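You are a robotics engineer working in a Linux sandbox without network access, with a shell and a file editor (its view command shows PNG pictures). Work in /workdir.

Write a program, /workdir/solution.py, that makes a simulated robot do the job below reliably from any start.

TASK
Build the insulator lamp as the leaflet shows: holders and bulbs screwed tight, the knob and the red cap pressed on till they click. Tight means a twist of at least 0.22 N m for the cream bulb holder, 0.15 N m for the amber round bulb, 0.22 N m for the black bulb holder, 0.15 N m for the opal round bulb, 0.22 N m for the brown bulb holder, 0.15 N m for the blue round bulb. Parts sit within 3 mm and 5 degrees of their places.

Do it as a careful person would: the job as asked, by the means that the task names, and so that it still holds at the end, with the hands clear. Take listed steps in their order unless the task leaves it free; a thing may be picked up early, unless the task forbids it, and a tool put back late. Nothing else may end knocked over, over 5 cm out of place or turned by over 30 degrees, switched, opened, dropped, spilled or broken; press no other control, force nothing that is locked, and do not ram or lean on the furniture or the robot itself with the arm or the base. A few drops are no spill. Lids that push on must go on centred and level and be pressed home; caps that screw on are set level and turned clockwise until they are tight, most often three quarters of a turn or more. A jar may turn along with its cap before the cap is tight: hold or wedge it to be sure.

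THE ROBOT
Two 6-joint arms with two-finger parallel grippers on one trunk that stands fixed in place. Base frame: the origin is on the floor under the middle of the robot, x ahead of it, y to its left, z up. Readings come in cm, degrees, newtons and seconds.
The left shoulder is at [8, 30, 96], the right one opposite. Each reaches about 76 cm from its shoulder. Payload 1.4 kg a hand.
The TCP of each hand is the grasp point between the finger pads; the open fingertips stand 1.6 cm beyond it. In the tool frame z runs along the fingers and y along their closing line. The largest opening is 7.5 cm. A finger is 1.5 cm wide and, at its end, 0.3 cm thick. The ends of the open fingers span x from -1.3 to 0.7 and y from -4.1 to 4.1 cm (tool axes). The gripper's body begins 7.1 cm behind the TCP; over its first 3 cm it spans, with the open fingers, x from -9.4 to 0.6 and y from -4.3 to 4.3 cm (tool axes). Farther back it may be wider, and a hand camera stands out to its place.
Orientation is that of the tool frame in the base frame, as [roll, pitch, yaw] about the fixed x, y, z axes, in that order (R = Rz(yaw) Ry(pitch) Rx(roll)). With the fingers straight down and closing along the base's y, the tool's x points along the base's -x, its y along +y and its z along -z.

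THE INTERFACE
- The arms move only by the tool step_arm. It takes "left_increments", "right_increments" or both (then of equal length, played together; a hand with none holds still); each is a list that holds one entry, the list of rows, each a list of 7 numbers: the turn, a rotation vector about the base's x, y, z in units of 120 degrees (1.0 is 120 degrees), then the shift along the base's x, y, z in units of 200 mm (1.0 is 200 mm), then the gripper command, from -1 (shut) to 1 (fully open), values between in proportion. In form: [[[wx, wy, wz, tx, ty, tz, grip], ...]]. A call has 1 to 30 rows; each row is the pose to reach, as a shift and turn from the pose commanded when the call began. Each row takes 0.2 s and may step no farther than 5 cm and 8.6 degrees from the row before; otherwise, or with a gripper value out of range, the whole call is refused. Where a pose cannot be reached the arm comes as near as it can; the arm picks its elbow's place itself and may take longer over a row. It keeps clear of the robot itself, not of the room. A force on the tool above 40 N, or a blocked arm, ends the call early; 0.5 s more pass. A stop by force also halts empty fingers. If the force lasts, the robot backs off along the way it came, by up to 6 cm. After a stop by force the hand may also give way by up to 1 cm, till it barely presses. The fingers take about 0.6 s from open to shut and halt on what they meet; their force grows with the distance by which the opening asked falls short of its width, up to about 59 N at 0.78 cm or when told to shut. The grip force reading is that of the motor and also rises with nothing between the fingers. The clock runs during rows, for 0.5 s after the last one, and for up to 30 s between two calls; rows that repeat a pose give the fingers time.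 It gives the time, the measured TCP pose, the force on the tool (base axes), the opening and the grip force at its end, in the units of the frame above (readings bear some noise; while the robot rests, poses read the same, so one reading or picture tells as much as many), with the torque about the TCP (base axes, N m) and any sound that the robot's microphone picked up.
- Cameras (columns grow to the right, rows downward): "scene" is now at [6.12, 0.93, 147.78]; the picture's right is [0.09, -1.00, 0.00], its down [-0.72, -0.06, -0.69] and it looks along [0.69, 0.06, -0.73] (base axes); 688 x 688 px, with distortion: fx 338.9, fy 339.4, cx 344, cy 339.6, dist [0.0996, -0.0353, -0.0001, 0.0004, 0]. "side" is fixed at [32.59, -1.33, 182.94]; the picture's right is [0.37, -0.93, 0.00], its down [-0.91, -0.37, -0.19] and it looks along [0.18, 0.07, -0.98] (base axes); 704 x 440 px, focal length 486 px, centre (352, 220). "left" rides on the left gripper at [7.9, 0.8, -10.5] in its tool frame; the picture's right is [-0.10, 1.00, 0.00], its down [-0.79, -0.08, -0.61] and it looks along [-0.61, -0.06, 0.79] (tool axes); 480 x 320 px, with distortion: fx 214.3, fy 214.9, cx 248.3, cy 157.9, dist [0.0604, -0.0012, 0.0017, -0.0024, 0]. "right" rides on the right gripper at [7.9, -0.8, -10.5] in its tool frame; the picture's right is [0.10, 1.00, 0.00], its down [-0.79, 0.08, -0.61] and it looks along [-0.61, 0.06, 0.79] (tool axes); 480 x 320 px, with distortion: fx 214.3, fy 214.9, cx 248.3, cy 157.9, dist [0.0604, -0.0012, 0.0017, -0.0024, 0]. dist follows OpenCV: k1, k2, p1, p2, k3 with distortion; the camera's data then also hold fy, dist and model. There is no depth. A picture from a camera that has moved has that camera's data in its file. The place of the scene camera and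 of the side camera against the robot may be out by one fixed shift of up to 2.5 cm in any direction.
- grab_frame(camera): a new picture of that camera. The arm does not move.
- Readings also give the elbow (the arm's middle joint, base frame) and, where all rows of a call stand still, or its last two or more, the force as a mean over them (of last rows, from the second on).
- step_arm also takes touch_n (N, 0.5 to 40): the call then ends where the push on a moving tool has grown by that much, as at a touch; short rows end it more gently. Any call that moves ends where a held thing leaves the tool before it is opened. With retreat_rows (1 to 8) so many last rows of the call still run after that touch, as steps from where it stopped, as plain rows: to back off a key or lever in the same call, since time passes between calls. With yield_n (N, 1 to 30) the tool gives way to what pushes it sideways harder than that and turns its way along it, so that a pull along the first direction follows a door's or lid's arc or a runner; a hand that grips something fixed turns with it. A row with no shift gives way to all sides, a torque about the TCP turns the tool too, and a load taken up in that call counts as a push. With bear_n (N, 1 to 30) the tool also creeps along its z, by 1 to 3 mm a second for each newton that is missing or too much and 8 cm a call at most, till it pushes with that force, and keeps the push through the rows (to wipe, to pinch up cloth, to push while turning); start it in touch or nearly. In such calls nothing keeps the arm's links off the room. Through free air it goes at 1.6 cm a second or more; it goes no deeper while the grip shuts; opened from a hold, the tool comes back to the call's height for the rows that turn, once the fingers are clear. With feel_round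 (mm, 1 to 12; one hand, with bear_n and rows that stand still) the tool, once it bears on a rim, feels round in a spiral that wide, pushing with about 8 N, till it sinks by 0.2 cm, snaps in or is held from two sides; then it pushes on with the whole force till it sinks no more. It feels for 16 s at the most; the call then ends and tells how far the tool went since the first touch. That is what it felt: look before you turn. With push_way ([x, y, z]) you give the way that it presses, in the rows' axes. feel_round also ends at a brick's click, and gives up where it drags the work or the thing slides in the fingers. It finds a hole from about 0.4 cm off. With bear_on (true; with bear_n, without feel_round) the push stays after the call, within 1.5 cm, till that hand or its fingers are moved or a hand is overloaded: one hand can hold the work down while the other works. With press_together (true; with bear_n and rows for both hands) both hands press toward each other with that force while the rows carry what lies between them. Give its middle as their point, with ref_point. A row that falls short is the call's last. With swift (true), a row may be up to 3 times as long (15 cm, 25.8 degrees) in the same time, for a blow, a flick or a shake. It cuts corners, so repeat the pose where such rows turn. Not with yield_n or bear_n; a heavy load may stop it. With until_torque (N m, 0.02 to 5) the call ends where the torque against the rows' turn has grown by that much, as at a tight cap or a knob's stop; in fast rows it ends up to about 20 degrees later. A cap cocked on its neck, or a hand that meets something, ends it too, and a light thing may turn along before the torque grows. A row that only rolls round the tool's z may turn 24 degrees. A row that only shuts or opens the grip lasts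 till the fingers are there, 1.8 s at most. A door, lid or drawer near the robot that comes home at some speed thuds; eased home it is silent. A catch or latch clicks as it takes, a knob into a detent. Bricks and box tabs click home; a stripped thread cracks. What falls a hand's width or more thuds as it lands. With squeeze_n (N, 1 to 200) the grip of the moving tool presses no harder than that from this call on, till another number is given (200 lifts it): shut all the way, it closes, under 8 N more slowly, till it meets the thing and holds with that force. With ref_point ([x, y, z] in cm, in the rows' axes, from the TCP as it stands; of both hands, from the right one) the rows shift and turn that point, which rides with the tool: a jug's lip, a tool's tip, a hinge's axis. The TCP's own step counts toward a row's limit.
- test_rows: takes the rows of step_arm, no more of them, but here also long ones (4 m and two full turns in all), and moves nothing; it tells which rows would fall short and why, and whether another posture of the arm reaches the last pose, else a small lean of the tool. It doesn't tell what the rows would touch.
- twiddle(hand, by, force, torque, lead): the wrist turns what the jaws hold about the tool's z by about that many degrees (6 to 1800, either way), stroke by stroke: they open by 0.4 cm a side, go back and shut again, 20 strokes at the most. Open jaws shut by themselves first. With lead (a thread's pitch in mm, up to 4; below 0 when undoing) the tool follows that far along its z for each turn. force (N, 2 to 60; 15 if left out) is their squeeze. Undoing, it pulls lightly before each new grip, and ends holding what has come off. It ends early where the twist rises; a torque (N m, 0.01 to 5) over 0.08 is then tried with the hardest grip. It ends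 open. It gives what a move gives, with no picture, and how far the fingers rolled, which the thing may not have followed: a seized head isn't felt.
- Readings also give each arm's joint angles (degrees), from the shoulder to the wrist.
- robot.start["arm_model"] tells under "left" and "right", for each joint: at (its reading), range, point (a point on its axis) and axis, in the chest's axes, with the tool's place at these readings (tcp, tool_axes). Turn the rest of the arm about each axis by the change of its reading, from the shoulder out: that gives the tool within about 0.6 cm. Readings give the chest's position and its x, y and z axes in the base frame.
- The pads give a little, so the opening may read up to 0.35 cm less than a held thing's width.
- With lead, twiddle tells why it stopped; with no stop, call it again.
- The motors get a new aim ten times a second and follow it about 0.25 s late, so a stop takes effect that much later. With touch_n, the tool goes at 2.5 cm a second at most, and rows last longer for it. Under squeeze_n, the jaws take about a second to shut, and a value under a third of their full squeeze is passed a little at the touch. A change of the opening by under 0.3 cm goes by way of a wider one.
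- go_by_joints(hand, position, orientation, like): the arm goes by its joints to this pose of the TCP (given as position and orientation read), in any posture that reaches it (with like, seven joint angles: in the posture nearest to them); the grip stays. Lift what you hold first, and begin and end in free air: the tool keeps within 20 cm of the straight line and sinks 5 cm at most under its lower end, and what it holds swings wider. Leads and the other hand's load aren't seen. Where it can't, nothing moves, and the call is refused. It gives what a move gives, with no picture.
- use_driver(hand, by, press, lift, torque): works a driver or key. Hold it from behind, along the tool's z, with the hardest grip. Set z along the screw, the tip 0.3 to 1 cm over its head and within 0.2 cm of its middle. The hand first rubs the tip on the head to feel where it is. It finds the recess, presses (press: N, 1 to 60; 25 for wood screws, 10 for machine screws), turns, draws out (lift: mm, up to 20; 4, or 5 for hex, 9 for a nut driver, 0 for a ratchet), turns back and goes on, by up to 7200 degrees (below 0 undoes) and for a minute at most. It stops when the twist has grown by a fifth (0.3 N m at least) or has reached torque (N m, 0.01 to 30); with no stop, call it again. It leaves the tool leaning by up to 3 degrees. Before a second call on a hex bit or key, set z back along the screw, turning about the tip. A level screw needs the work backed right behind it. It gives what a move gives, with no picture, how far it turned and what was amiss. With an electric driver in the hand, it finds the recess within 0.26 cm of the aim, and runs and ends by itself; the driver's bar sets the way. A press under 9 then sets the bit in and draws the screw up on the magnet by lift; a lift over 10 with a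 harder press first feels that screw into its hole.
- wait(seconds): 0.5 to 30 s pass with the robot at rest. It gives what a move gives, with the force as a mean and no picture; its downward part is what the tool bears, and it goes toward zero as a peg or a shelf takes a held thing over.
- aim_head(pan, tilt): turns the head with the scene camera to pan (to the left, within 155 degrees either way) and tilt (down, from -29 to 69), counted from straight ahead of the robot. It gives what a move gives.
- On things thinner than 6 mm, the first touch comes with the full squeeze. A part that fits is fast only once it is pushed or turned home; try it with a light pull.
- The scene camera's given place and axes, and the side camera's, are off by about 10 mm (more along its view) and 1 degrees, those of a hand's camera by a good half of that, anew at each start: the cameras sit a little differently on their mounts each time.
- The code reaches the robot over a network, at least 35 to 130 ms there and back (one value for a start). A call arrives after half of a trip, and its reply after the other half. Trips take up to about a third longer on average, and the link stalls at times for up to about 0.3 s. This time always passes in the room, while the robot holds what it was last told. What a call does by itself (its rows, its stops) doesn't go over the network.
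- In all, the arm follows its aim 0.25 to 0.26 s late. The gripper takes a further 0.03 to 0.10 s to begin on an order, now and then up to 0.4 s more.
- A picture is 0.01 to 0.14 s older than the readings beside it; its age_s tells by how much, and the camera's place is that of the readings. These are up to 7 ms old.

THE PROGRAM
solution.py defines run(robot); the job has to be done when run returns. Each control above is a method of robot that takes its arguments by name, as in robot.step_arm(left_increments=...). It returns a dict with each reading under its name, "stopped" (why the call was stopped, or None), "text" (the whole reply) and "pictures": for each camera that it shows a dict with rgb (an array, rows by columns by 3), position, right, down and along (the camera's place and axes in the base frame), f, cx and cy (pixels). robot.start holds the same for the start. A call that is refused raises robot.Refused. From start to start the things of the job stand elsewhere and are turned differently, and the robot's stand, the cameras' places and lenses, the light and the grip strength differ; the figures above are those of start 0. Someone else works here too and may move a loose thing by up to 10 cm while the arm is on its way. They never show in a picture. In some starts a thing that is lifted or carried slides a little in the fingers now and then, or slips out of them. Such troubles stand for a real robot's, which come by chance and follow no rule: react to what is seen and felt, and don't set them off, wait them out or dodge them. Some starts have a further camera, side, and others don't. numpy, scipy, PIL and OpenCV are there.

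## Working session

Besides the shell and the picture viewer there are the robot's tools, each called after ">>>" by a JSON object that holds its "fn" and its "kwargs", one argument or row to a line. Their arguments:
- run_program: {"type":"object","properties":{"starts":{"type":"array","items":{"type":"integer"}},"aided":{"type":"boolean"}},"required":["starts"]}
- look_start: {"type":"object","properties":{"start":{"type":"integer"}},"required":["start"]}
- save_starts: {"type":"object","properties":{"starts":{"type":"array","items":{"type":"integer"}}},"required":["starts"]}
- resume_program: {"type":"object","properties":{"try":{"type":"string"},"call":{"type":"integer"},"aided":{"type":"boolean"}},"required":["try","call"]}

Start 0 reads:
clock: 0.0
left_position: [31.46, 30.45, 97.34]
left_orientation: [-179.9, 0.7, 179.6]
left_force: [0.9, 0.1, 0.0]
left_wrist_torque: [-0.01, -0.02, -0.02]
left_width: 7.5
left_gripper_force: 0.1
left_joint angles: [-0.9, 5.1, 0.0, 100.6, 73.5, 89.8, -1.3]
left_elbow: [10.29, 30.12, 122.3]
right_position: [29.8, -40.06, 97.09]
right_orientation: [-179.1, -0.4, 179.9]
right_force: [0.9, -0.4, -0.3]
right_wrist_torque: [0.01, 0.03, 0.0]
right_width: 7.5
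right_gripper_force: 0.1
right_joint angles: [-19.1, 6.1, 0.0, 100.4, 73.7, 91.0, -19.0]
right_elbow: [10.51, -31.61, 122.29]
chest position: [-0.02, -0.01, 96.01]
chest axes: [[1.0, 0.0004, 0.0], [-0.0004, 1.0, 0.0], [0.0, 0.0, 1.0]]
head pan, tilt: [4.9, 46.5]
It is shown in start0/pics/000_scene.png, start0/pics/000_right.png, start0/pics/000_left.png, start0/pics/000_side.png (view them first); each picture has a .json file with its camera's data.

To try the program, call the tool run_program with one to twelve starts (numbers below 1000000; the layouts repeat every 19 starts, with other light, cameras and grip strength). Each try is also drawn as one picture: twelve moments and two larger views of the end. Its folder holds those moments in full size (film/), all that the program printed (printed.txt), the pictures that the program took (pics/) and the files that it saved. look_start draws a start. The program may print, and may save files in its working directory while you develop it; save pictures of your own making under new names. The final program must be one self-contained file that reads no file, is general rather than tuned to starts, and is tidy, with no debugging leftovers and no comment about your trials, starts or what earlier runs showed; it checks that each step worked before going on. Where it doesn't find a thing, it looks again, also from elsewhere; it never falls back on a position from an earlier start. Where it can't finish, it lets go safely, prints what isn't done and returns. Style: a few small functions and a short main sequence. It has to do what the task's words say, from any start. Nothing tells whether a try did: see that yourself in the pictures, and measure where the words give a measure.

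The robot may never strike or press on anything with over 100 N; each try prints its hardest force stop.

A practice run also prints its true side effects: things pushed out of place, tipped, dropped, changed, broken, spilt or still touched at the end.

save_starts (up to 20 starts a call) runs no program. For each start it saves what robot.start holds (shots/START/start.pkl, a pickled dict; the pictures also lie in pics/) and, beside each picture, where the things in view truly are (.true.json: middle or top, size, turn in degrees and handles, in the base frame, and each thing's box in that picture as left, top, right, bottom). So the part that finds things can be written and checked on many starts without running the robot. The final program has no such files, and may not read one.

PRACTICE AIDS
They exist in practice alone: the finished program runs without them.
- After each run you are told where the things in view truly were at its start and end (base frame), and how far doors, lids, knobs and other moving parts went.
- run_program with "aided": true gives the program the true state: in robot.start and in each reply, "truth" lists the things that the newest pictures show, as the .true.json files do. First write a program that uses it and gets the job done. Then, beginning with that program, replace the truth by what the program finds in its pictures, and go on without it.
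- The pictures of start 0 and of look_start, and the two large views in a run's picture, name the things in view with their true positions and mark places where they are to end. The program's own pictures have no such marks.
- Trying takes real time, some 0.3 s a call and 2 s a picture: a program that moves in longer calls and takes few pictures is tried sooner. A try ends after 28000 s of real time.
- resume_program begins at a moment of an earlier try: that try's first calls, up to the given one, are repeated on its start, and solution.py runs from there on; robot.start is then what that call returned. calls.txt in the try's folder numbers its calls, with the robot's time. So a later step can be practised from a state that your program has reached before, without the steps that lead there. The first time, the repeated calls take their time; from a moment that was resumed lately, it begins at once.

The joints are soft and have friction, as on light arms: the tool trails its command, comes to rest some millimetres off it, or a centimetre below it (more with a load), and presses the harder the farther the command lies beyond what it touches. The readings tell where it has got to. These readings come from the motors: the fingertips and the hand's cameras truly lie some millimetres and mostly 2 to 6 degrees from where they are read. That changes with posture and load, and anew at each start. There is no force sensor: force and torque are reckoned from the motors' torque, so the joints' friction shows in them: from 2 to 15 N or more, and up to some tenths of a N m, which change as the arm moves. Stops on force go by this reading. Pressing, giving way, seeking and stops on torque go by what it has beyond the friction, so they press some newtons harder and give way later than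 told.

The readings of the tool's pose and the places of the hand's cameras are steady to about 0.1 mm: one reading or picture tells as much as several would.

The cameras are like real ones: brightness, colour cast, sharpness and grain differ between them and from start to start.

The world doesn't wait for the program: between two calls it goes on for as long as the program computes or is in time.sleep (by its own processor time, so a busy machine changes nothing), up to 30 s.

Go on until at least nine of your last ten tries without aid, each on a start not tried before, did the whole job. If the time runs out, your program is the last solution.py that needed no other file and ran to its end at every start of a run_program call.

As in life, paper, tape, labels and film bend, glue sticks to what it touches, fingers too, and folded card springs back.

```bash
cd /workdir; ls -laR . | head -50; cat start0/pics/*.json; nproc; free -g; python3 -c "import sys,cv2,scipy,numpy;print(sys.version,cv2.__version__,scipy.__version__,numpy.__version__)"; pip list 2>/dev/null
```

```text
.:
total 16
drwxr-xr-x  4 agent agent 4096 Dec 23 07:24 .
drwxr-xr-x 22 root  root  4096 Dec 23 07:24 ..
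drwxr-xr-x  2 agent agent 4096 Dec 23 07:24 pics
drwxr-xr-x  3 agent agent 4096 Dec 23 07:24 start0

./pics:
total 8
drwxr-xr-x 2 agent agent 4096 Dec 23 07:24 .
drwxr-xr-x 4 agent agent 4096 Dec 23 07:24 ..

./start0:
total 12
drwxr-xr-x 3 agent agent 4096 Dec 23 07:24 .
drwxr-xr-x 4 agent agent 4096 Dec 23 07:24 ..
drwxr-xr-x 2 agent agent 4096 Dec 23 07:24 pics

./start0/pics:
total 1688
drwxr-xr-x 2 agent agent   4096 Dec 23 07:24 .
drwxr-xr-x 3 agent agent   4096 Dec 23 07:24 ..
-rw-r--r-- 1 agent agent    277 Jan  1  1970 000_left.json
-rw-r--r-- 1 agent agent 226629 Jan  1  1970 000_left.png
-rw-r--r-- 1 agent agent    275 Jan  1  1970 000_right.json
-rw-r--r-- 1 agent agent 246544 Jan  1  1970 000_right.png
-rw-r--r-- 1 agent agent    272 Jan  1  1970 000_scene.json
-rw-r--r-- 1 agent agent 711408 Jan  1  1970 000_scene.png
-rw-r--r-- 1 agent agent    195 Jan  1  1970 000_side.json
-rw-r--r-- 1 agent agent 508614 Jan  1  1970 000_side.png
{"position": [23.38, 31.26, 107.78], "right": [0.1039, 0.9946, -0.0006], "down": [0.7783, -0.0809, 0.6227], "along": [0.6193, -0.0652, -0.7825], "f": 214.3, "cx": 248.3, "cy": 157.9, "fy": 214.9, "dist": [0.0604, -0.0012, 0.0017, -0.0024, 0], "model": "radial", "age_s": 0.087}{"position": [21.98, -40.65, 107.66], "right": [-0.0966, 0.9952, -0.0145], "down": [0.7911, 0.0856, 0.6057], "along": [0.604, 0.047, -0.7956], "f": 214.3, "cx": 248.3, "cy": 157.9, "fy": 214.9, "dist": [0.0604, -0.0012, 0.0017, -0.0024, 0], "model": "radial", "age_s": 0.081}{"position": [6.12, 0.93, 147.78], "right": [0.0866, -0.9962, 0.0], "down": [-0.7229, -0.0629, -0.688], "along": [0.6855, 0.0596, -0.7257], "f": 338.9, "cx": 344.0, "cy": 339.6, "fy": 339.4, "dist": [0.0996, -0.0353, -0.0001, 0.0004, 0], "model": "radial", "age_s": 0.073}{"position": [32.59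, -1.33, 182.94], "right": [0.3742, -0.9273, 0.0], "down": [-0.9096, -0.367, -0.1949], "along": [0.1807, 0.0729, -0.9808], "f": 485.9, "cx": 352.0, "cy": 220.0, "age_s": 0.074}2
               total        used        free      shared  buff/cache   available
Mem:               3           0           3           0           0           3
Swap:              0           0           0
3.13.15 (main, Aug  5 2026, 12:25:43) [GCC 15.3.0] 4.12.0 1.16.1 2.3.5
```

View /workdir/start0/pics/000_scene.png

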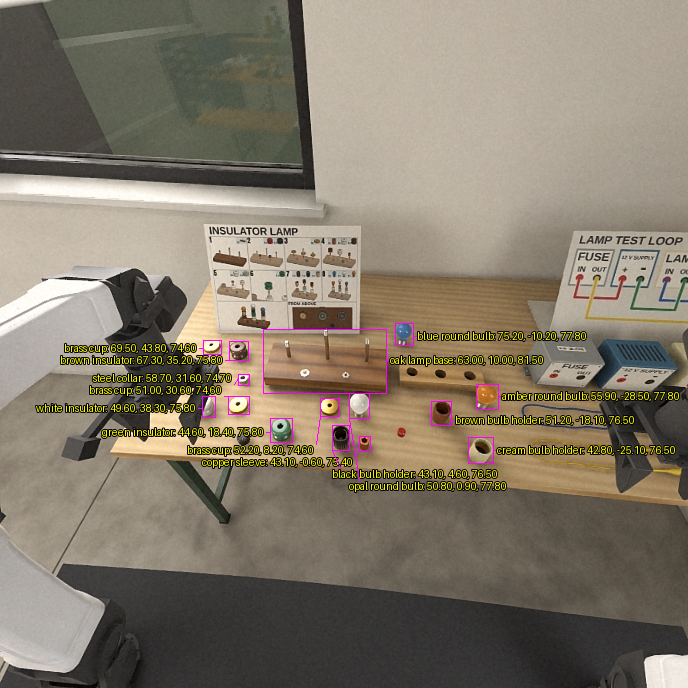

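View /workdir/start0/pics/000_right.png

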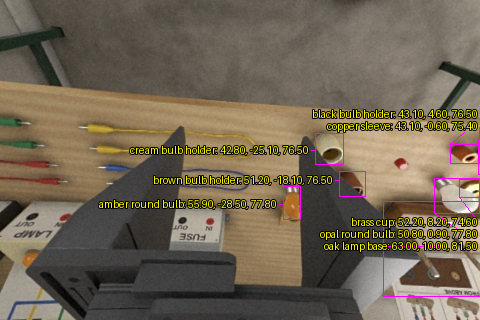

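View /workdir/start0/pics/000_left.png

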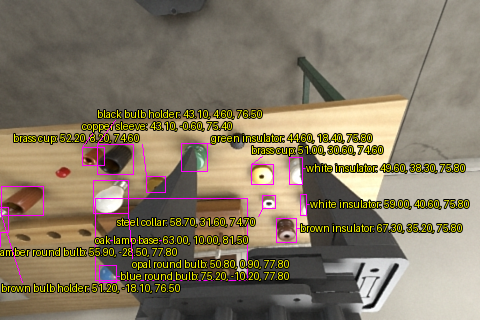

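View /workdir/start0/pics/000_side.png

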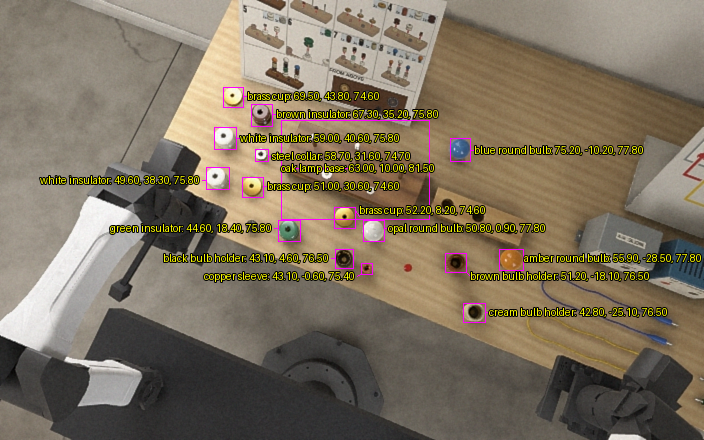

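>>> {"fn": "save_starts", "kwargs": {
  "starts": [0,1,2,3,4,5,6,7,8,9,10,11,12,13,14,15,16,17,18]
}}

```text
shots/0: start.pkl, pics/000_scene.true.json, pics/000_right.true.json, pics/000_left.true.json, pics/000_side.true.json
shots/1: start.pkl, pics/000_scene.true.json, pics/000_right.true.json, pics/000_left.true.json, pics/000_side.true.json
shots/2: start.pkl, pics/000_scene.true.json, pics/000_right.true.json, pics/000_left.true.json, pics/000_side.true.json
shots/3: start.pkl, pics/000_scene.true.json, pics/000_right.true.json, pics/000_left.true.json, pics/000_side.true.json
shots/4: start.pkl, pics/000_scene.true.json, pics/000_right.true.json, pics/000_left.true.json, pics/000_side.true.json
shots/5: start.pkl, pics/000_scene.true.json, pics/000_right.true.json, pics/000_left.true.json, pics/000_side.true.json
shots/6: start.pkl, pics/000_scene.true.json, pics/000_right.true.json, pics/000_left.true.json, pics/000_side.true.json
shots/7: start.pkl, pics/000_scene.true.json, pics/000_right.true.json, pics/000_left.true.json, pics/000_side.true.json
shots/8: start.pkl, pics/000_scene.true.json, pics/000_right.true.json, pics/000_left.true.json, pics/000_side.true.json
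shots/9: start.pkl, pics/000_scene.true.json, pics/000_right.true.json, pics/000_left.true.json, pics/000_side.true.json
shots/10: start.pkl, pics/000_scene.true.json, pics/000_right.true.json, pics/000_left.true.json, pics/000_side.true.json
shots/11: start.pkl, pics/000_scene.true.json, pics/000_right.true.json, pics/000_left.true.json, pics/000_side.true.json
shots/12: start.pkl, pics/000_scene.true.json, pics/000_right.true.json, pics/000_left.true.json, pics/000_side.true.json
shots/13: start.pkl, pics/000_scene.true.json, pics/000_right.true.json, pics/000_left.true.json, pics/000_side.true.json
shots/14: start.pkl, pics/000_scene.true.json, pics/000_right.true.json, pics/000_left.true.json, pics/000_side.true.json
shots/15: start.pkl, pics/000_scene.true.json, pics/000_right.true.json, pics/000_left.true.json, pics/000_side.true.json
shots/16: start.pkl, pics/000_scene.true.json, pics/000_right.true.json, pics/000_left.true.json, pics/000_side.true.json
shots/17: start.pkl, pics/000_scene.true.json, pics/000_right.true.json, pics/000_left.true.json, pics/000_side.true.json
shots/18: start.pkl, pics/000_scene.true.json, pics/000_right.true.json, pics/000_left.true.json, pics/000_side.true.json
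```

```bash
cd /workdir; ls -la shots/0 shots/0/pics; cat shots/0/pics/000_scene.true.json; echo; cat shots/0/pics/000_side.true.json | head -c 600; python3 -c "
import pickle
s=pickle.load(open('shots/0/start.pkl','rb'))
for k,v in s.items():
    if k=='pictures':
        for c,p in v.items(): print(c,{a:(b.shape if a=='rgb' else b) for a,b in p.items()})
    else: print(k,repr(v))
"
```

```text
shots/0:
total 3212
drwxr-xr-x  3 agent agent    4096 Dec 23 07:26 .
drwxr-xr-x 21 agent agent    4096 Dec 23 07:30 ..
drwxr-xr-x  2 agent agent    4096 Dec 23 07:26 pics
-rw-r--r--  1 agent agent 3276326 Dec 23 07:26 start.pkl

shots/0/pics:
total 1712
drwxr-xr-x 2 agent agent   4096 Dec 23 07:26 .
drwxr-xr-x 3 agent agent   4096 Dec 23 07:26 ..
-rw-r--r-- 1 agent agent    277 Jan  1  1970 000_left.json
-rw-r--r-- 1 agent agent 212578 Jan  1  1970 000_left.png
-rw-r--r-- 1 agent agent   2601 Jan  1  1970 000_left.true.json
-rw-r--r-- 1 agent agent    275 Jan  1  1970 000_right.json
-rw-r--r-- 1 agent agent 247944 Jan  1  1970 000_right.png
-rw-r--r-- 1 agent agent   2438 Jan  1  1970 000_right.true.json
-rw-r--r-- 1 agent agent    272 Jan  1  1970 000_scene.json
-rw-r--r-- 1 agent agent 734444 Jan  1  1970 000_scene.png
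-rw-r--r-- 1 agent agent   2641 Jan  1  1970 000_scene.true.json
-rw-r--r-- 1 agent agent    195 Jan  1  1970 000_side.json
-rw-r--r-- 1 agent agent 509739 Jan  1  1970 000_side.png
-rw-r--r-- 1 agent agent   2669 Jan  1  1970 000_side.true.json
{"time_s": 0.0, "things": [{"name": "oak lamp base", "centre": [63.0, 10.0, 81.5], "size": [31.0, 12.0, 15.0], "yaw": -90.0, "tilt": 0, "foot_top_z": [74.0, 88.9], "box": [263, 329, 386, 393]}, {"name": "brass cup", "centre": [51.0, 30.6, 74.6], "size": [4.6, 4.6, 1.2], "yaw": -140.0, "tilt": 0, "foot_top_z": [74.0, 75.2], "box": [228, 396, 249, 414]}, {"name": "brown insulator", "centre": [67.3, 35.2, 75.8], "size": [4.4, 4.2, 3.6], "yaw": 162.0, "tilt": 0, "foot_top_z": [74.0, 77.6], "box": [229, 341, 248, 360]}, {"name": "brass cup", "centre": [69.5, 43.8, 74.6], "size": [4.6, 4.6, 1.2], "yaw": -47.0, "tilt": 0, "foot_top_z": [74.0, 75.2], "box": [203, 340, 221, 354]}, {"name": "white insulator", "centre": [49.6, 38.3, 75.8], "size": [4.4, 4.2, 3.6], "yaw": -20.0, "tilt": 0, "foot_top_z": [74.0, 77.6], "box": [202, 396, 215, 417]}, {"name": "steel collar", "centre": [58.7, 31.6, 74.7], "size": [2.6, 2.6, 1.4], "yaw": -174.0, "tilt": 0, "foot_top_z": [74.0, 75.4], "box": [238, 374, 249, 385]}, {"name": "green insulator", "centre": [44.6, 18.4, 75.8], "size": [4.4, 4.2, 3.6], "yaw": 46.0, "tilt": 0, "foot_top_z": [74.0, 77.6], "box": [270, 418, 292, 442]}, {"name": "brass cup", "centre": [52.2, 8.2, 74.6], "size": [4.6, 4.6, 1.2], "yaw": 177.0, "tilt": 0, "foot_top_z": [74.0, 75.2], "box": [320, 398, 339, 416]}, {"name": "copper sleeve", "centre": [43.1, -0.6, 75.4], "size": [2.2, 2.2, 2.8], "yaw": 101.0, "tilt": 0, "foot_top_z": [74.0, 76.8], "box": [359, 436, 370, 451]}, {"name": "white insulator", "centre": [59.0, 40.6, 75.8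], "size": [4.4, 4.2, 3.6], "yaw": -106.0, "tilt": 0, "foot_top_z": [74.0, 77.6]}, {"name": "cream bulb holder", "centre": [42.8, -25.1, 76.5], "size": [3.8, 3.8, 5.0], "yaw": 86.0, "tilt": 0, "foot_top_z": [74.0, 79.0], "box": [468, 437, 493, 463]}, {"name": "amber round bulb", "centre": [55.9, -28.5, 77.8], "size": [4.4, 4.5, 7.6], "yaw": -86.0, "tilt": 0, "foot_top_z": [74.0, 81.6], "box": [476, 384, 498, 409]}, {"name": "black bulb holder", "centre": [43.1, 4.6, 76.5], "size": [3.8, 3.8, 5.0], "yaw": 96.0, "tilt": 0, "foot_top_z": [74.0, 79.0], "box": [332, 425, 349, 450]}, {"name": "opal round bulb", "centre": [50.8, 0.9, 77.8], "size": [4.4, 4.5, 7.6], "yaw": -87.0, "tilt": 0, "foot_top_z": [74.0, 81.6], "box": [349, 393, 369, 418]}, {"name": "brown bulb holder", "centre": [51.2, -18.1, 76.5], "size": [3.8, 3.8, 5.0], "yaw": -125.0, "tilt": 0, "foot_top_z": [74.0, 79.0], "box": [431, 401, 451, 425]}, {"name": "blue round bulb", "centre": [75.2, -10.2, 77.8], "size": [4.4, 4.5, 7.6], "yaw": -70.0, "tilt": 0, "foot_top_z": [74.0, 81.6], "box": [395, 323, 413, 345]}]}
{"time_s": 0.0, "things": [{"name": "oak lamp base", "centre": [63.0, 10.0, 81.5], "size": [31.0, 12.0, 15.0], "yaw": -90.0, "tilt": 0, "foot_top_z": [74.0, 88.9], "box": [281, 120, 429, 219]}, {"name": "brass cup", "centre": [51.0, 30.6, 74.6], "size": [4.6, 4.6, 1.2], "yaw": -140.0, "tilt": 0, "foot_top_z": [74.0, 75.2], "box": [242, 177, 263, 197]}, {"name": "brown insulator", "centre": [67.3, 35.2, 75.8], "size": [4.4, 4.2, 3.6], "yaw": 162.0, "tilt": 0, "foot_top_z": [74.0, 77.6], "box": [251, 104, 272, 126]}, {"name": "brass cup", "centre": [69.5, 43.8, 74.6], "size": [4.6, 4.6, 1.2], "ystopped None
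text 'clock: 0.0\nleft_position: [31.46, 30.45, 97.34]\nleft_orientation: [-179.9, 0.7, 179.6]\nleft_force: [0.9, 0.1, 0.0]\nleft_wrist_torque: [-0.01, -0.02, -0.02]\nleft_width: 7.5\nleft_gripper_force: 0.1\nleft_joint angles: [-0.9, 5.1, 0.0, 100.6, 73.5, 89.8, -1.3]\nleft_elbow: [10.29, 30.12, 122.3]\nright_position: [29.8, -40.06, 97.09]\nright_orientation: [-179.1, -0.4, 179.9]\nright_force: [0.9, -0.4, -0.3]\nright_wrist_torque: [0.01, 0.03, 0.0]\nright_width: 7.5\nright_gripper_force: 0.1\nright_joint angles: [-19.1, 6.1, 0.0, 100.4, 73.7, 91.0, -19.0]\nright_elbow: [10.51, -31.61, 122.29]\nchest position: [-0.02, -0.01, 96.01]\nchest axes: [[1.0, 0.0004, 0.0], [-0.0004, 1.0, 0.0], [0.0, 0.0, 1.0]]\nhead pan, tilt: [4.9, 46.5]'
clock 0.0
left_position [31.46, 30.45, 97.34]
left_orientation [-179.9, 0.7, 179.6]
left_force [0.9, 0.1, 0.0]
left_wrist_torque [-0.01, -0.02, -0.02]
left_width 7.5
left_gripper_force 0.1
left_joint angles [-0.9, 5.1, 0.0, 100.6, 73.5, 89.8, -1.3]
left_elbow [10.29, 30.12, 122.3]
right_position [29.8, -40.06, 97.09]
right_orientation [-179.1, -0.4, 179.9]
right_force [0.9, -0.4, -0.3]
right_wrist_torque [0.01, 0.03, 0.0]
right_width 7.5
right_gripper_force 0.1
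right_joint angles [-19.1, 6.1, 0.0, 100.4, 73.7, 91.0, -19.0]
right_elbow [10.51, -31.61, 122.29]
chest position [-0.02, -0.01, 96.01]
chest axes [[1.0, 0.0004, 0.0], [-0.0004, 1.0, 0.0], [0.0, 0.0, 1.0]]
head pan, tilt [4.9, 46.5]
scene {'position': array([  6.12,   0.93, 147.78]), 'right': array([ 0.0866, -0.9962,  0.    ]), 'down': array([-0.7229, -0.0629, -0.688 ]), 'along': array([ 0.6855,  0.0596, -0.7257]), 'f': 338.9, 'cx': 344.0, 'cy': 339.6, 'fy': 339.4, 'dist': array([ 0.0996, -0.0353, -0.0001,  0.0004,  0.    ]), 'model': 'radial', 'age_s': 0.073, 'rgb': (688, 688, 3)}
right {'position': array([ 21.98, -40.65, 107.66]), 'right': array([-0.0966,  0.9952, -0.0145]), 'down': array([0.7911, 0.0856, 0.6057]), 'along': array([ 0.604 ,  0.047 , -0.7956]), 'f': 214.3, 'cx': 248.3, 'cy': 157.9, 'fy': 214.9, 'dist': array([ 0.0604, -0.0012,  0.0017, -0.0024,  0.    ]), 'model': 'radial', 'age_s': 0.081, 'rgb': (320, 480, 3)}
left {'position': array([ 23.38,  31.26, 107.78]), 'right': array([ 1.039e-01,  9.946e-01, -6.000e-04]), 'down': array([ 0.7783, -0.0809,  0.6227]), 'along': array([ 0.6193, -0.0652, -0.7825]), 'f': 214.3, 'cx': 248.3, 'cy': 157.9, 'fy': 214.9, 'dist': array([ 0.0604, -0.0012,  0.0017, -0.0024,  0.    ]), 'model': 'radial', 'age_s': 0.087, 'rgb': (320, 480, 3)}
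side {'position': array([ 32.59,  -1.33, 182.94]), 'right': array([ 0.3742, -0.9273,  0.    ]), 'down': array([-0.9096, -0.367 , -0.1949]), 'along': array([ 0.1807,  0.0729, -0.9808]), 'f': 485.9, 'cx': 352.0, 'cy': 220.0, 'age_s': 0.074, 'rgb': (440, 704, 3)}
arm_model {'left': {'at': [-0.87, 5.12, 0.0, 100.64, 73.52, 89.84, -1.28], 'range': [[-148.0, 173.0], [-88.0, 118.0], [0.0, 0.0], [2.0, 175.0], [-88.0, 88.0], [2.0, 178.0], [-118.0, 118.0]], 'point': [[6.0, 30.0, -4.09], [8.0, 30.03, 0.0], [8.0, 30.03, 0.0], [10.36, 30.06, 26.29], [35.56, 30.45, 25.42], [39.6, 30.51, 18.07], [35.7, 30.44, 14.49]], 'axis': [[0.0, 0.0, -1.0], [-0.0153, 0.9999, 0.0], [0.0, 0.0, 0.0], [-0.0153, 0.9999, 0.0], [-0.0153, 0.9999, 0.0], [0.9998, 0.0153, 0.0125], [-0.0126, 0.0026, 0.9999]], 'slides': [False, False, False, False, False, False, False], 'tcp': [31.46, 30.44, 1.33], 'tool_axes': [[-0.9999, 0.0071, -0.0126], [0.0072, 1.0, -0.0025], [0.0126, -0.0026, -0.9999]]}, 'right': {'at': [-19.11, 6.08, 0.0, 100.35, 73.69, 90.99, -19.03], 'range': [[-148.0, 173.0], [-88.0, 118.0], [0.0, 0.0], [2.0, 175.0], [-88.0, 88.0], [2.0, 178.0], [-118.0, 118.0]], 'point': [[6.0, -30.0, -4.09], [7.89, -30.65, 0.0], [7.89, -30.65, 0.0], [10.53, -31.57, 26.25], [34.34, -39.82, 25.08], [38.06, -41.11, 17.67], [34.3, -39.87, 14.15]], 'axis': [[0.0, 0.0, 1.0], [0.3274, 0.9449, 0.0], [0.0, 0.0, 0.0], [0.3274, 0.9449, 0.0], [0.3274, 0.9449, 0.0], [-0.9449, 0.3274, 0.002], [-0.0076, -0.0156, -0.9999]], 'slides': [False, False, False, False, False, False, False], 'tcp': [29.8, -40.07, 1.08], 'tool_axes': [[-1.0, 0.0015, 0.0075], [0.0014, 0.9999, -0.0156], [-0.0076, -0.0156, -0.9999]]}}
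```

```bash
cd /workdir; mkdir -p v; python3 -c "
import cv2
a=cv2.imread('shots/0/pics/000_scene.png')
cv2.imwrite('v/a.png',cv2.resize(a[215:480,180:520],None,fx=4,fy=4,interpolation=cv2.INTER_CUBIC))
"
```

```text
(no output)
```

View /workdir/v/a.png

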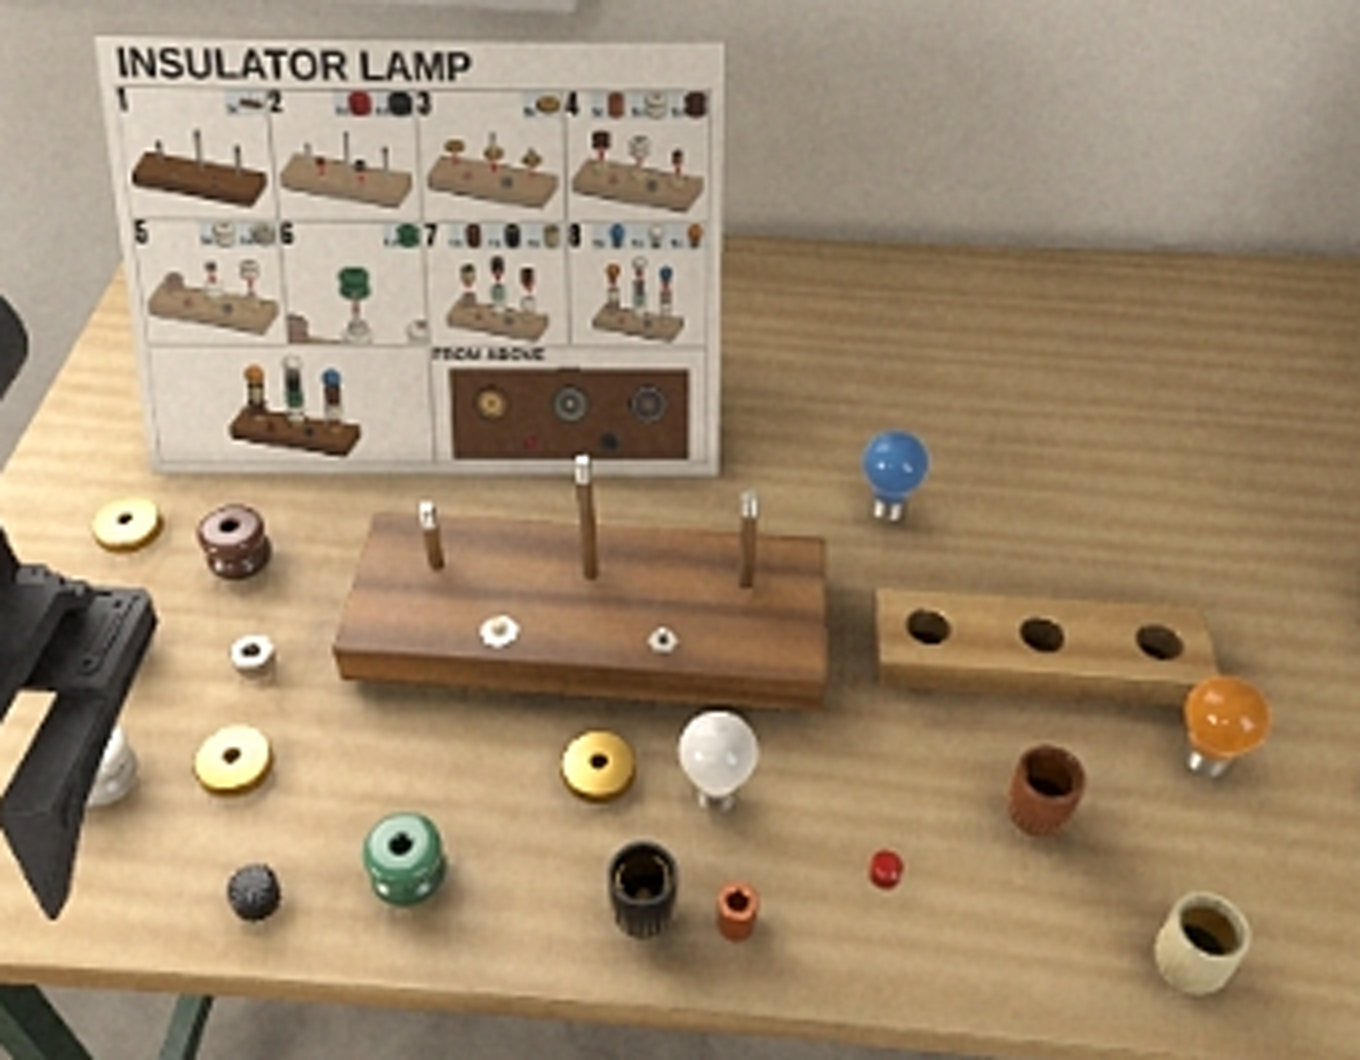

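```bash
cd /workdir; python3 -c "
import cv2,numpy as np
ims=[]
for s in range(19):
    a=cv2.imread(f'shots/{s}/pics/000_scene.png')
    b=a[170:520,60:660].copy()
    cv2.putText(b,str(s),(5,25),0,0.9,(0,0,255),2)
    ims.append(b)
ims.append(ims[0]*0)
for k in range(0,20,6):
    g=ims[k:k+6]
    while len(g)<6:g.append(ims[0]*0)
    cv2.imwrite(f'v/m{k//6}.png',cv2.resize(np.vstack([np.hstack(g[i:i+2]) for i in (0,2,4)]),None,fx=1.4,fy=1.4,interpolation=cv2.INTER_CUBIC))
"
python3 -c "
import json,glob
for s in range(19):
    T={}
    for f in glob.glob(f'/workdir/shots/{s}/pics/*.true.json'):
        for t in json.load(open(f))['things']: T[(t['name'],tuple(t['centre']))]=t
    print(s,len(T))
    print('   ','; '.join(f\"{t['name']} {t['centre']}\"+(f\" yaw{t['yaw']} {t['size']}\" if 'base' in t['name'] else '')+(f\" tilt{t['tilt']}\" if t['tilt'] else '') for k,t in sorted(T.items())))
"
```

```text
0 16
    amber round bulb [55.9, -28.5, 77.8]; black bulb holder [43.1, 4.6, 76.5]; blue round bulb [75.2, -10.2, 77.8]; brass cup [51.0, 30.6, 74.6]; brass cup [52.2, 8.2, 74.6]; brass cup [69.5, 43.8, 74.6]; brown bulb holder [51.2, -18.1, 76.5]; brown insulator [67.3, 35.2, 75.8]; copper sleeve [43.1, -0.6, 75.4]; cream bulb holder [42.8, -25.1, 76.5]; green insulator [44.6, 18.4, 75.8]; oak lamp base [63.0, 10.0, 81.5] yaw-90.0 [31.0, 12.0, 15.0]; opal round bulb [50.8, 0.9, 77.8]; steel collar [58.7, 31.6, 74.7]; white insulator [49.6, 38.3, 75.8]; white insulator [59.0, 40.6, 75.8]
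1 16
    amber round bulb [30.6, -14.3, 77.8]; black bulb holder [31.7, -0.8, 76.5]; blue round bulb [36.1, -37.0, 77.8]; brass cup [24.5, 3.6, 74.6]; brass cup [29.6, 38.2, 74.6]; brass cup [52.3, 26.8, 74.6]; brown bulb holder [27.7, -41.4, 76.5]; brown insulator [40.4, 36.3, 75.8]; copper sleeve [30.2, -31.1, 75.4]; cream bulb holder [24.1, -28.7, 76.5]; green insulator [27.2, 20.9, 75.8]; oak lamp base [48.3, -1.6, 81.5] yaw91.0 [31.0, 12.0, 15.0]; opal round bulb [52.6, -27.4, 77.8]; steel collar [35.3, -7.7, 74.7]; white insulator [21.8, 39.8, 75.8]; white insulator [43.0, 22.0, 75.8]
2 16
    amber round bulb [34.0, -25.0, 77.8]; black bulb holder [38.5, -5.6, 76.5]; blue round bulb [67.4, -11.7, 77.8]; brass cup [39.4, 12.6, 74.6]; brass cup [40.9, 20.0, 74.6]; brass cup [61.3, 32.7, 74.6]; brown bulb holder [51.2, -37.4, 76.5]; brown insulator [37.2, 42.6, 75.8]; copper sleeve [41.1, 26.5, 75.4]; cream bulb holder [41.2, -21.1, 76.5]; green insulator [35.0, 27.4, 75.8]; oak lamp base [56.2, 10.8, 81.5] yaw-94.0 [31.0, 12.0, 15.0]; opal round bulb [45.6, -11.5, 77.8]; steel collar [30.9, -5.7, 74.7]; white insulator [50.1, 35.7, 75.8]; white insulator [53.4, 46.5, 75.8]
3 16
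    amber round bulb [31.7, -25.1, 77.8]; black bulb holder [40.5, -21.9, 76.5]; blue round bulb [32.6, -2.8, 77.8]; brass cup [36.7, 40.9, 74.6]; brass cup [37.1, 31.0, 74.6]; brass cup [57.6, 39.5, 74.6]; brown bulb holder [31.3, -33.5, 76.5]; brown insulator [44.8, 50.0, 75.8]; copper sleeve [37.7, 11.5, 75.4]; cream bulb holder [31.1, 6.4, 76.5]; green insulator [32.1, 13.6, 75.8]; oak lamp base [48.0, 10.0, 81.5] yaw-90.0 [31.0, 12.0, 15.0]; opal round bulb [58.6, -32.6, 77.8]; steel collar [59.2, 10.9, 74.7]; white insulator [46.7, 32.7, 75.8]; white insulator [57.0, 30.1, 75.8]
4 16
    amber round bulb [56.3, -28.3, 77.8]; black bulb holder [35.3, -32.4, 76.5]; blue round bulb [28.4, 0.2, 77.8]; brass cup [29.8, 9.6, 74.6]; brass cup [33.8, 35.5, 74.6]; brass cup [48.6, 49.0, 74.6]; brown bulb holder [62.3, -5.1, 76.5]; brown insulator [61.6, 32.5, 75.8]; copper sleeve [40.3, 34.7, 75.4]; cream bulb holder [34.9, -14.3, 76.5]; green insulator [46.1, 34.2, 75.8]; oak lamp base [47.7, 11.5, 81.5] yaw-97.0 [31.0, 12.0, 15.0]; opal round bulb [29.6, -7.8, 77.8]; steel collar [34.4, 26.5, 74.7]; white insulator [29.2, 46.2, 75.8]; white insulator [36.5, 43.0, 75.8]
5 16
    amber round bulb [37.9, -39.0, 77.8]; black bulb holder [46.8, -16.5, 76.5]; blue round bulb [46.1, -31.2, 77.8]; brass cup [38.1, 19.9, 74.6]; brass cup [42.3, -0.8, 74.6]; brass cup [50.3, 23.8, 74.6]; brown bulb holder [76.1, -15.7, 76.5]; brown insulator [47.5, 32.8, 75.8]; copper sleeve [41.2, -19.0, 75.4]; cream bulb holder [75.6, -28.2, 76.5]; green insulator [59.2, 23.3, 75.8]; oak lamp base [57.0, 1.1, 81.5] yaw-91.0 [31.0, 12.0, 15.0]; opal round bulb [67.8, -20.7, 77.8]; steel collar [41.9, 11.2, 74.7]; white insulator [71.4, 33.9, 75.8]; white insulator [72.1, 25.4, 75.8]
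6 16
    amber round bulb [44.3, -8.7, 77.8]; black bulb holder [41.5, 3.5, 76.5]; blue round bulb [49.0, 5.5, 77.8]; brass cup [51.5, 13.8, 74.6]; brass cup [57.2, 47.9, 74.6]; brass cup [65.6, 33.5, 74.6]; brown bulb holder [44.7, -23.2, 76.5]; brown insulator [42.8, 23.3, 75.8]; copper sleeve [44.4, 11.8, 75.4]; cream bulb holder [46.2, -33.1, 76.5]; green insulator [55.6, 37.5, 75.8]; oak lamp base [67.6, 10.9, 81.5] yaw-105.0 [31.0, 12.0, 15.0]; opal round bulb [53.4, -21.9, 77.8]; steel collar [42.6, 32.4, 74.7]; white insulator [48.7, 39.0, 75.8]; white insulator [74.7, 46.5, 75.8]
7 16
    amber round bulb [47.2, -34.8, 77.8]; black bulb holder [42.9, -45.9, 76.5]; blue round bulb [64.5, -48.0, 77.8]; brass cup [32.0, 6.4, 74.6]; brass cup [32.2, 23.1, 74.6]; brass cup [36.1, -13.4, 74.6]; brown bulb holder [38.2, -28.7, 76.5]; brown insulator [44.0, 19.7, 75.8]; copper sleeve [61.6, 0.9, 75.4]; cream bulb holder [36.5, -36.8, 76.5]; green insulator [38.2, -1.0, 75.8]; oak lamp base [51.2, -5.5, 81.5] yaw-95.0 [31.0, 12.0, 15.0]; opal round bulb [66.8, -23.8, 77.8]; steel collar [38.7, 8.2, 74.7]; white insulator [47.5, 30.2, 75.8]; white insulator [60.8, 18.5, 75.8]
8 16
    amber round bulb [67.9, -7.1, 77.8]; black bulb holder [40.7, -12.7, 76.5]; blue round bulb [37.6, -25.2, 77.8]; brass cup [43.0, 13.3, 74.6]; brass cup [46.4, 48.5, 74.6]; brass cup [69.1, 37.4, 74.6]; brown bulb holder [45.4, 5.6, 76.5]; brown insulator [43.8, 29.7, 75.8]; copper sleeve [47.5, -1.0, 75.4]; cream bulb holder [49.3, -14.3, 76.5]; green insulator [69.3, 16.7, 75.8]; oak lamp base [58.0, 15.0, 81.5] yaw-90.0 [31.0, 12.0, 15.0]; opal round bulb [63.2, -29.5, 77.8]; steel collar [36.4, 18.6, 74.7]; white insulator [53.7, 38.4, 75.8]; white insulator [65.5, 49.2, 75.8]
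9 16
    amber round bulb [61.9, -31.5, 77.8]; black bulb holder [31.1, -20.5, 76.5]; blue round bulb [29.4, -27.6, 77.8]; brass cup [26.0, 39.9, 74.6]; brass cup [26.2, 29.4, 74.6]; brass cup [38.5, 32.7, 74.6]; brown bulb holder [23.7, -19.8, 76.5]; brown insulator [31.2, 9.5, 75.8]; copper sleeve [21.8, -12.5, 75.4]; cream bulb holder [30.0, -8.3, 76.5]; green insulator [31.1, 18.9, 75.8]; oak lamp base [43.0, 0.0, 81.5] yaw-90.0 [31.0, 12.0, 15.0]; opal round bulb [43.9, -46.4, 77.8]; steel collar [54.6, -9.8, 74.7]; white insulator [20.6, -2.1, 75.8]; white insulator [45.4, 21.2, 75.8]
10 16
    amber round bulb [63.6, -11.2, 77.8]; black bulb holder [33.0, -4.5, 76.5]; blue round bulb [54.1, -3.5, 77.8]; brass cup [21.6, 27.2, 74.6]; brass cup [24.7, 16.9, 74.6]; brass cup [25.2, 51.5, 74.6]; brown bulb holder [26.4, -22.1, 76.5]; brown insulator [51.6, 49.1, 75.8]; copper sleeve [31.2, 7.2, 75.4]; cream bulb holder [23.5, -15.1, 76.5]; green insulator [54.5, 16.0, 75.8]; oak lamp base [40.9, 18.0, 81.5] yaw-87.0 [31.0, 12.0, 15.0]; opal round bulb [38.2, -22.7, 77.8]; steel collar [31.0, 38.0, 74.7]; white insulator [42.4, 51.3, 75.8]; white insulator [46.1, 42.1, 75.8]
11 16
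    amber round bulb [65.3, -15.7, 77.8]; black bulb holder [38.0, -22.2, 76.5]; blue round bulb [41.7, -14.6, 77.8]; brass cup [30.1, 3.0, 74.6]; brass cup [49.1, 33.5, 74.6]; brass cup [64.5, 39.6, 74.6]; brown bulb holder [60.0, -37.6, 76.5]; brown insulator [41.9, 18.2, 75.8]; copper sleeve [62.4, 16.9, 75.4]; cream bulb holder [35.1, -29.4, 76.5]; green insulator [65.2, 26.7, 75.8]; oak lamp base [53.0, 10.0, 81.5] yaw-90.0 [31.0, 12.0, 15.0]; opal round bulb [70.6, -25.9, 77.8]; steel collar [51.5, 46.8, 74.7]; white insulator [41.7, 29.7, 75.8]; white insulator [67.3, 47.6, 75.8]
12 16
    amber round bulb [45.7, -19.9, 77.8]; black bulb holder [38.6, -26.7, 76.5]; blue round bulb [66.9, -12.9, 77.8]; brass cup [41.3, 19.4, 74.6]; brass cup [50.5, 39.5, 74.6]; brass cup [53.6, 27.3, 74.6]; brown bulb holder [41.1, -0.9, 76.5]; brown insulator [44.7, 30.7, 75.8]; copper sleeve [34.3, 1.9, 75.4]; cream bulb holder [34.1, -16.3, 76.5]; green insulator [35.3, 43.2, 75.8]; oak lamp base [53.4, 4.8, 81.5] yaw-91.0 [31.0, 12.0, 15.0]; opal round bulb [33.2, -35.3, 77.8]; steel collar [63.5, 2.2, 74.7]; white insulator [60.4, 33.6, 75.8]; white insulator [62.2, 42.4, 75.8]
13 16
    amber round bulb [46.6, -31.8, 77.8]; black bulb holder [72.6, -0.8, 76.5]; blue round bulb [48.3, -23.2, 77.8]; brass cup [38.3, 35.3, 74.6]; brass cup [53.9, 42.9, 74.6]; brass cup [58.0, 25.0, 74.6]; brown bulb holder [39.0, -36.4, 76.5]; brown insulator [42.7, 27.6, 75.8]; copper sleeve [40.3, -5.7, 75.4]; cream bulb holder [43.5, -11.6, 76.5]; green insulator [42.7, 18.2, 75.8]; oak lamp base [58.0, 5.0, 81.5] yaw-90.0 [31.0, 12.0, 15.0]; opal round bulb [73.8, -17.1, 77.8]; steel collar [42.6, 4.0, 74.7]; white insulator [51.0, 29.2, 75.8]; white insulator [58.4, 32.4, 75.8]
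14 16
    amber round bulb [43.1, -44.3, 77.8]; black bulb holder [69.7, -34.8, 76.5]; blue round bulb [52.7, -52.7, 77.8]; brass cup [36.8, 11.7, 74.6]; brass cup [43.6, -27.6, 74.6]; brass cup [64.7, 28.5, 74.6]; brown bulb holder [38.7, -14.6, 76.5]; brown insulator [34.7, 35.1, 75.8]; copper sleeve [44.4, 20.4, 75.4]; cream bulb holder [61.3, -50.7, 76.5]; green insulator [38.5, 4.1, 75.8]; oak lamp base [55.1, -5.8, 81.5] yaw-91.0 [31.0, 12.0, 15.0]; opal round bulb [35.7, -47.0, 77.8]; steel collar [36.6, -5.8, 74.7]; white insulator [55.0, 23.5, 75.8]; white insulator [61.0, 16.4, 75.8]
15 16
    amber round bulb [44.0, -40.0, 77.8]; black bulb holder [38.4, -25.8, 76.5]; blue round bulb [32.1, -1.4, 77.8]; brass cup [34.4, 20.0, 74.6]; brass cup [35.1, 39.4, 74.6]; brass cup [43.5, 23.9, 74.6]; brown bulb holder [40.7, -18.2, 76.5]; brown insulator [50.7, 25.8, 75.8]; copper sleeve [41.6, -5.7, 75.4]; cream bulb holder [41.6, -11.2, 76.5]; green insulator [37.7, 10.5, 75.8]; oak lamp base [56.7, 0.4, 81.5] yaw-80.0 [31.0, 12.0, 15.0]; opal round bulb [70.5, -23.9, 77.8]; steel collar [34.2, -9.1, 74.7]; white insulator [46.8, 39.6, 75.8]; white insulator [60.2, 27.2, 75.8]
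16 16
    amber round bulb [65.7, -47.5, 77.8]; black bulb holder [35.2, -35.4, 76.5]; blue round bulb [42.1, -43.4, 77.8]; brass cup [33.4, 33.6, 74.6]; brass cup [46.2, 27.7, 74.6]; brass cup [54.5, 29.5, 74.6]; brown bulb holder [41.2, -18.8, 76.5]; brown insulator [37.5, 11.0, 75.8]; copper sleeve [40.0, -2.4, 75.4]; cream bulb holder [45.1, -28.6, 76.5]; green insulator [68.3, 33.1, 75.8]; oak lamp base [52.8, -1.0, 81.5] yaw-87.0 [31.0, 12.0, 15.0]; opal round bulb [33.4, -18.1, 77.8]; steel collar [35.1, 24.9, 74.7]; white insulator [43.7, 20.9, 75.8]; white insulator [61.1, 21.9, 75.8]
17 16
    amber round bulb [29.5, -25.7, 77.8]; black bulb holder [45.3, -38.8, 76.5]; blue round bulb [58.2, -11.6, 77.8]; brass cup [28.8, 33.0, 74.6]; brass cup [31.5, 21.0, 74.6]; brass cup [37.5, 28.6, 74.6]; brown bulb holder [23.9, -5.2, 76.5]; brown insulator [37.7, 43.2, 75.8]; copper sleeve [33.0, 10.1, 75.4]; cream bulb holder [38.1, -24.3, 76.5]; green insulator [40.3, 15.1, 75.8]; oak lamp base [51.3, 12.7, 81.5] yaw-88.0 [31.0, 12.0, 15.0]; opal round bulb [50.8, -26.6, 77.8]; steel collar [31.2, -15.6, 74.7]; white insulator [47.0, 33.3, 75.8]; white insulator [52.4, 45.2, 75.8]
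18 16
    amber round bulb [58.1, -21.0, 77.8]; black bulb holder [33.5, -22.7, 76.5]; blue round bulb [33.2, -29.5, 77.8]; brass cup [29.6, 24.3, 74.6]; brass cup [56.2, 29.2, 74.6]; brass cup [57.0, 38.5, 74.6]; brown bulb holder [29.4, -14.5, 76.5]; brown insulator [38.7, 26.8, 75.8]; copper sleeve [26.4, -8.7, 75.4]; cream bulb holder [38.3, -0.9, 76.5]; green insulator [40.4, 18.9, 75.8]; oak lamp base [51.1, 8.4, 81.5] yaw90.0 [31.0, 12.0, 15.0]; opal round bulb [59.1, -39.9, 77.8]; steel collar [29.5, 17.7, 74.7]; white insulator [33.1, 40.3, 75.8]; white insulator [47.4, 39.8, 75.8]
```

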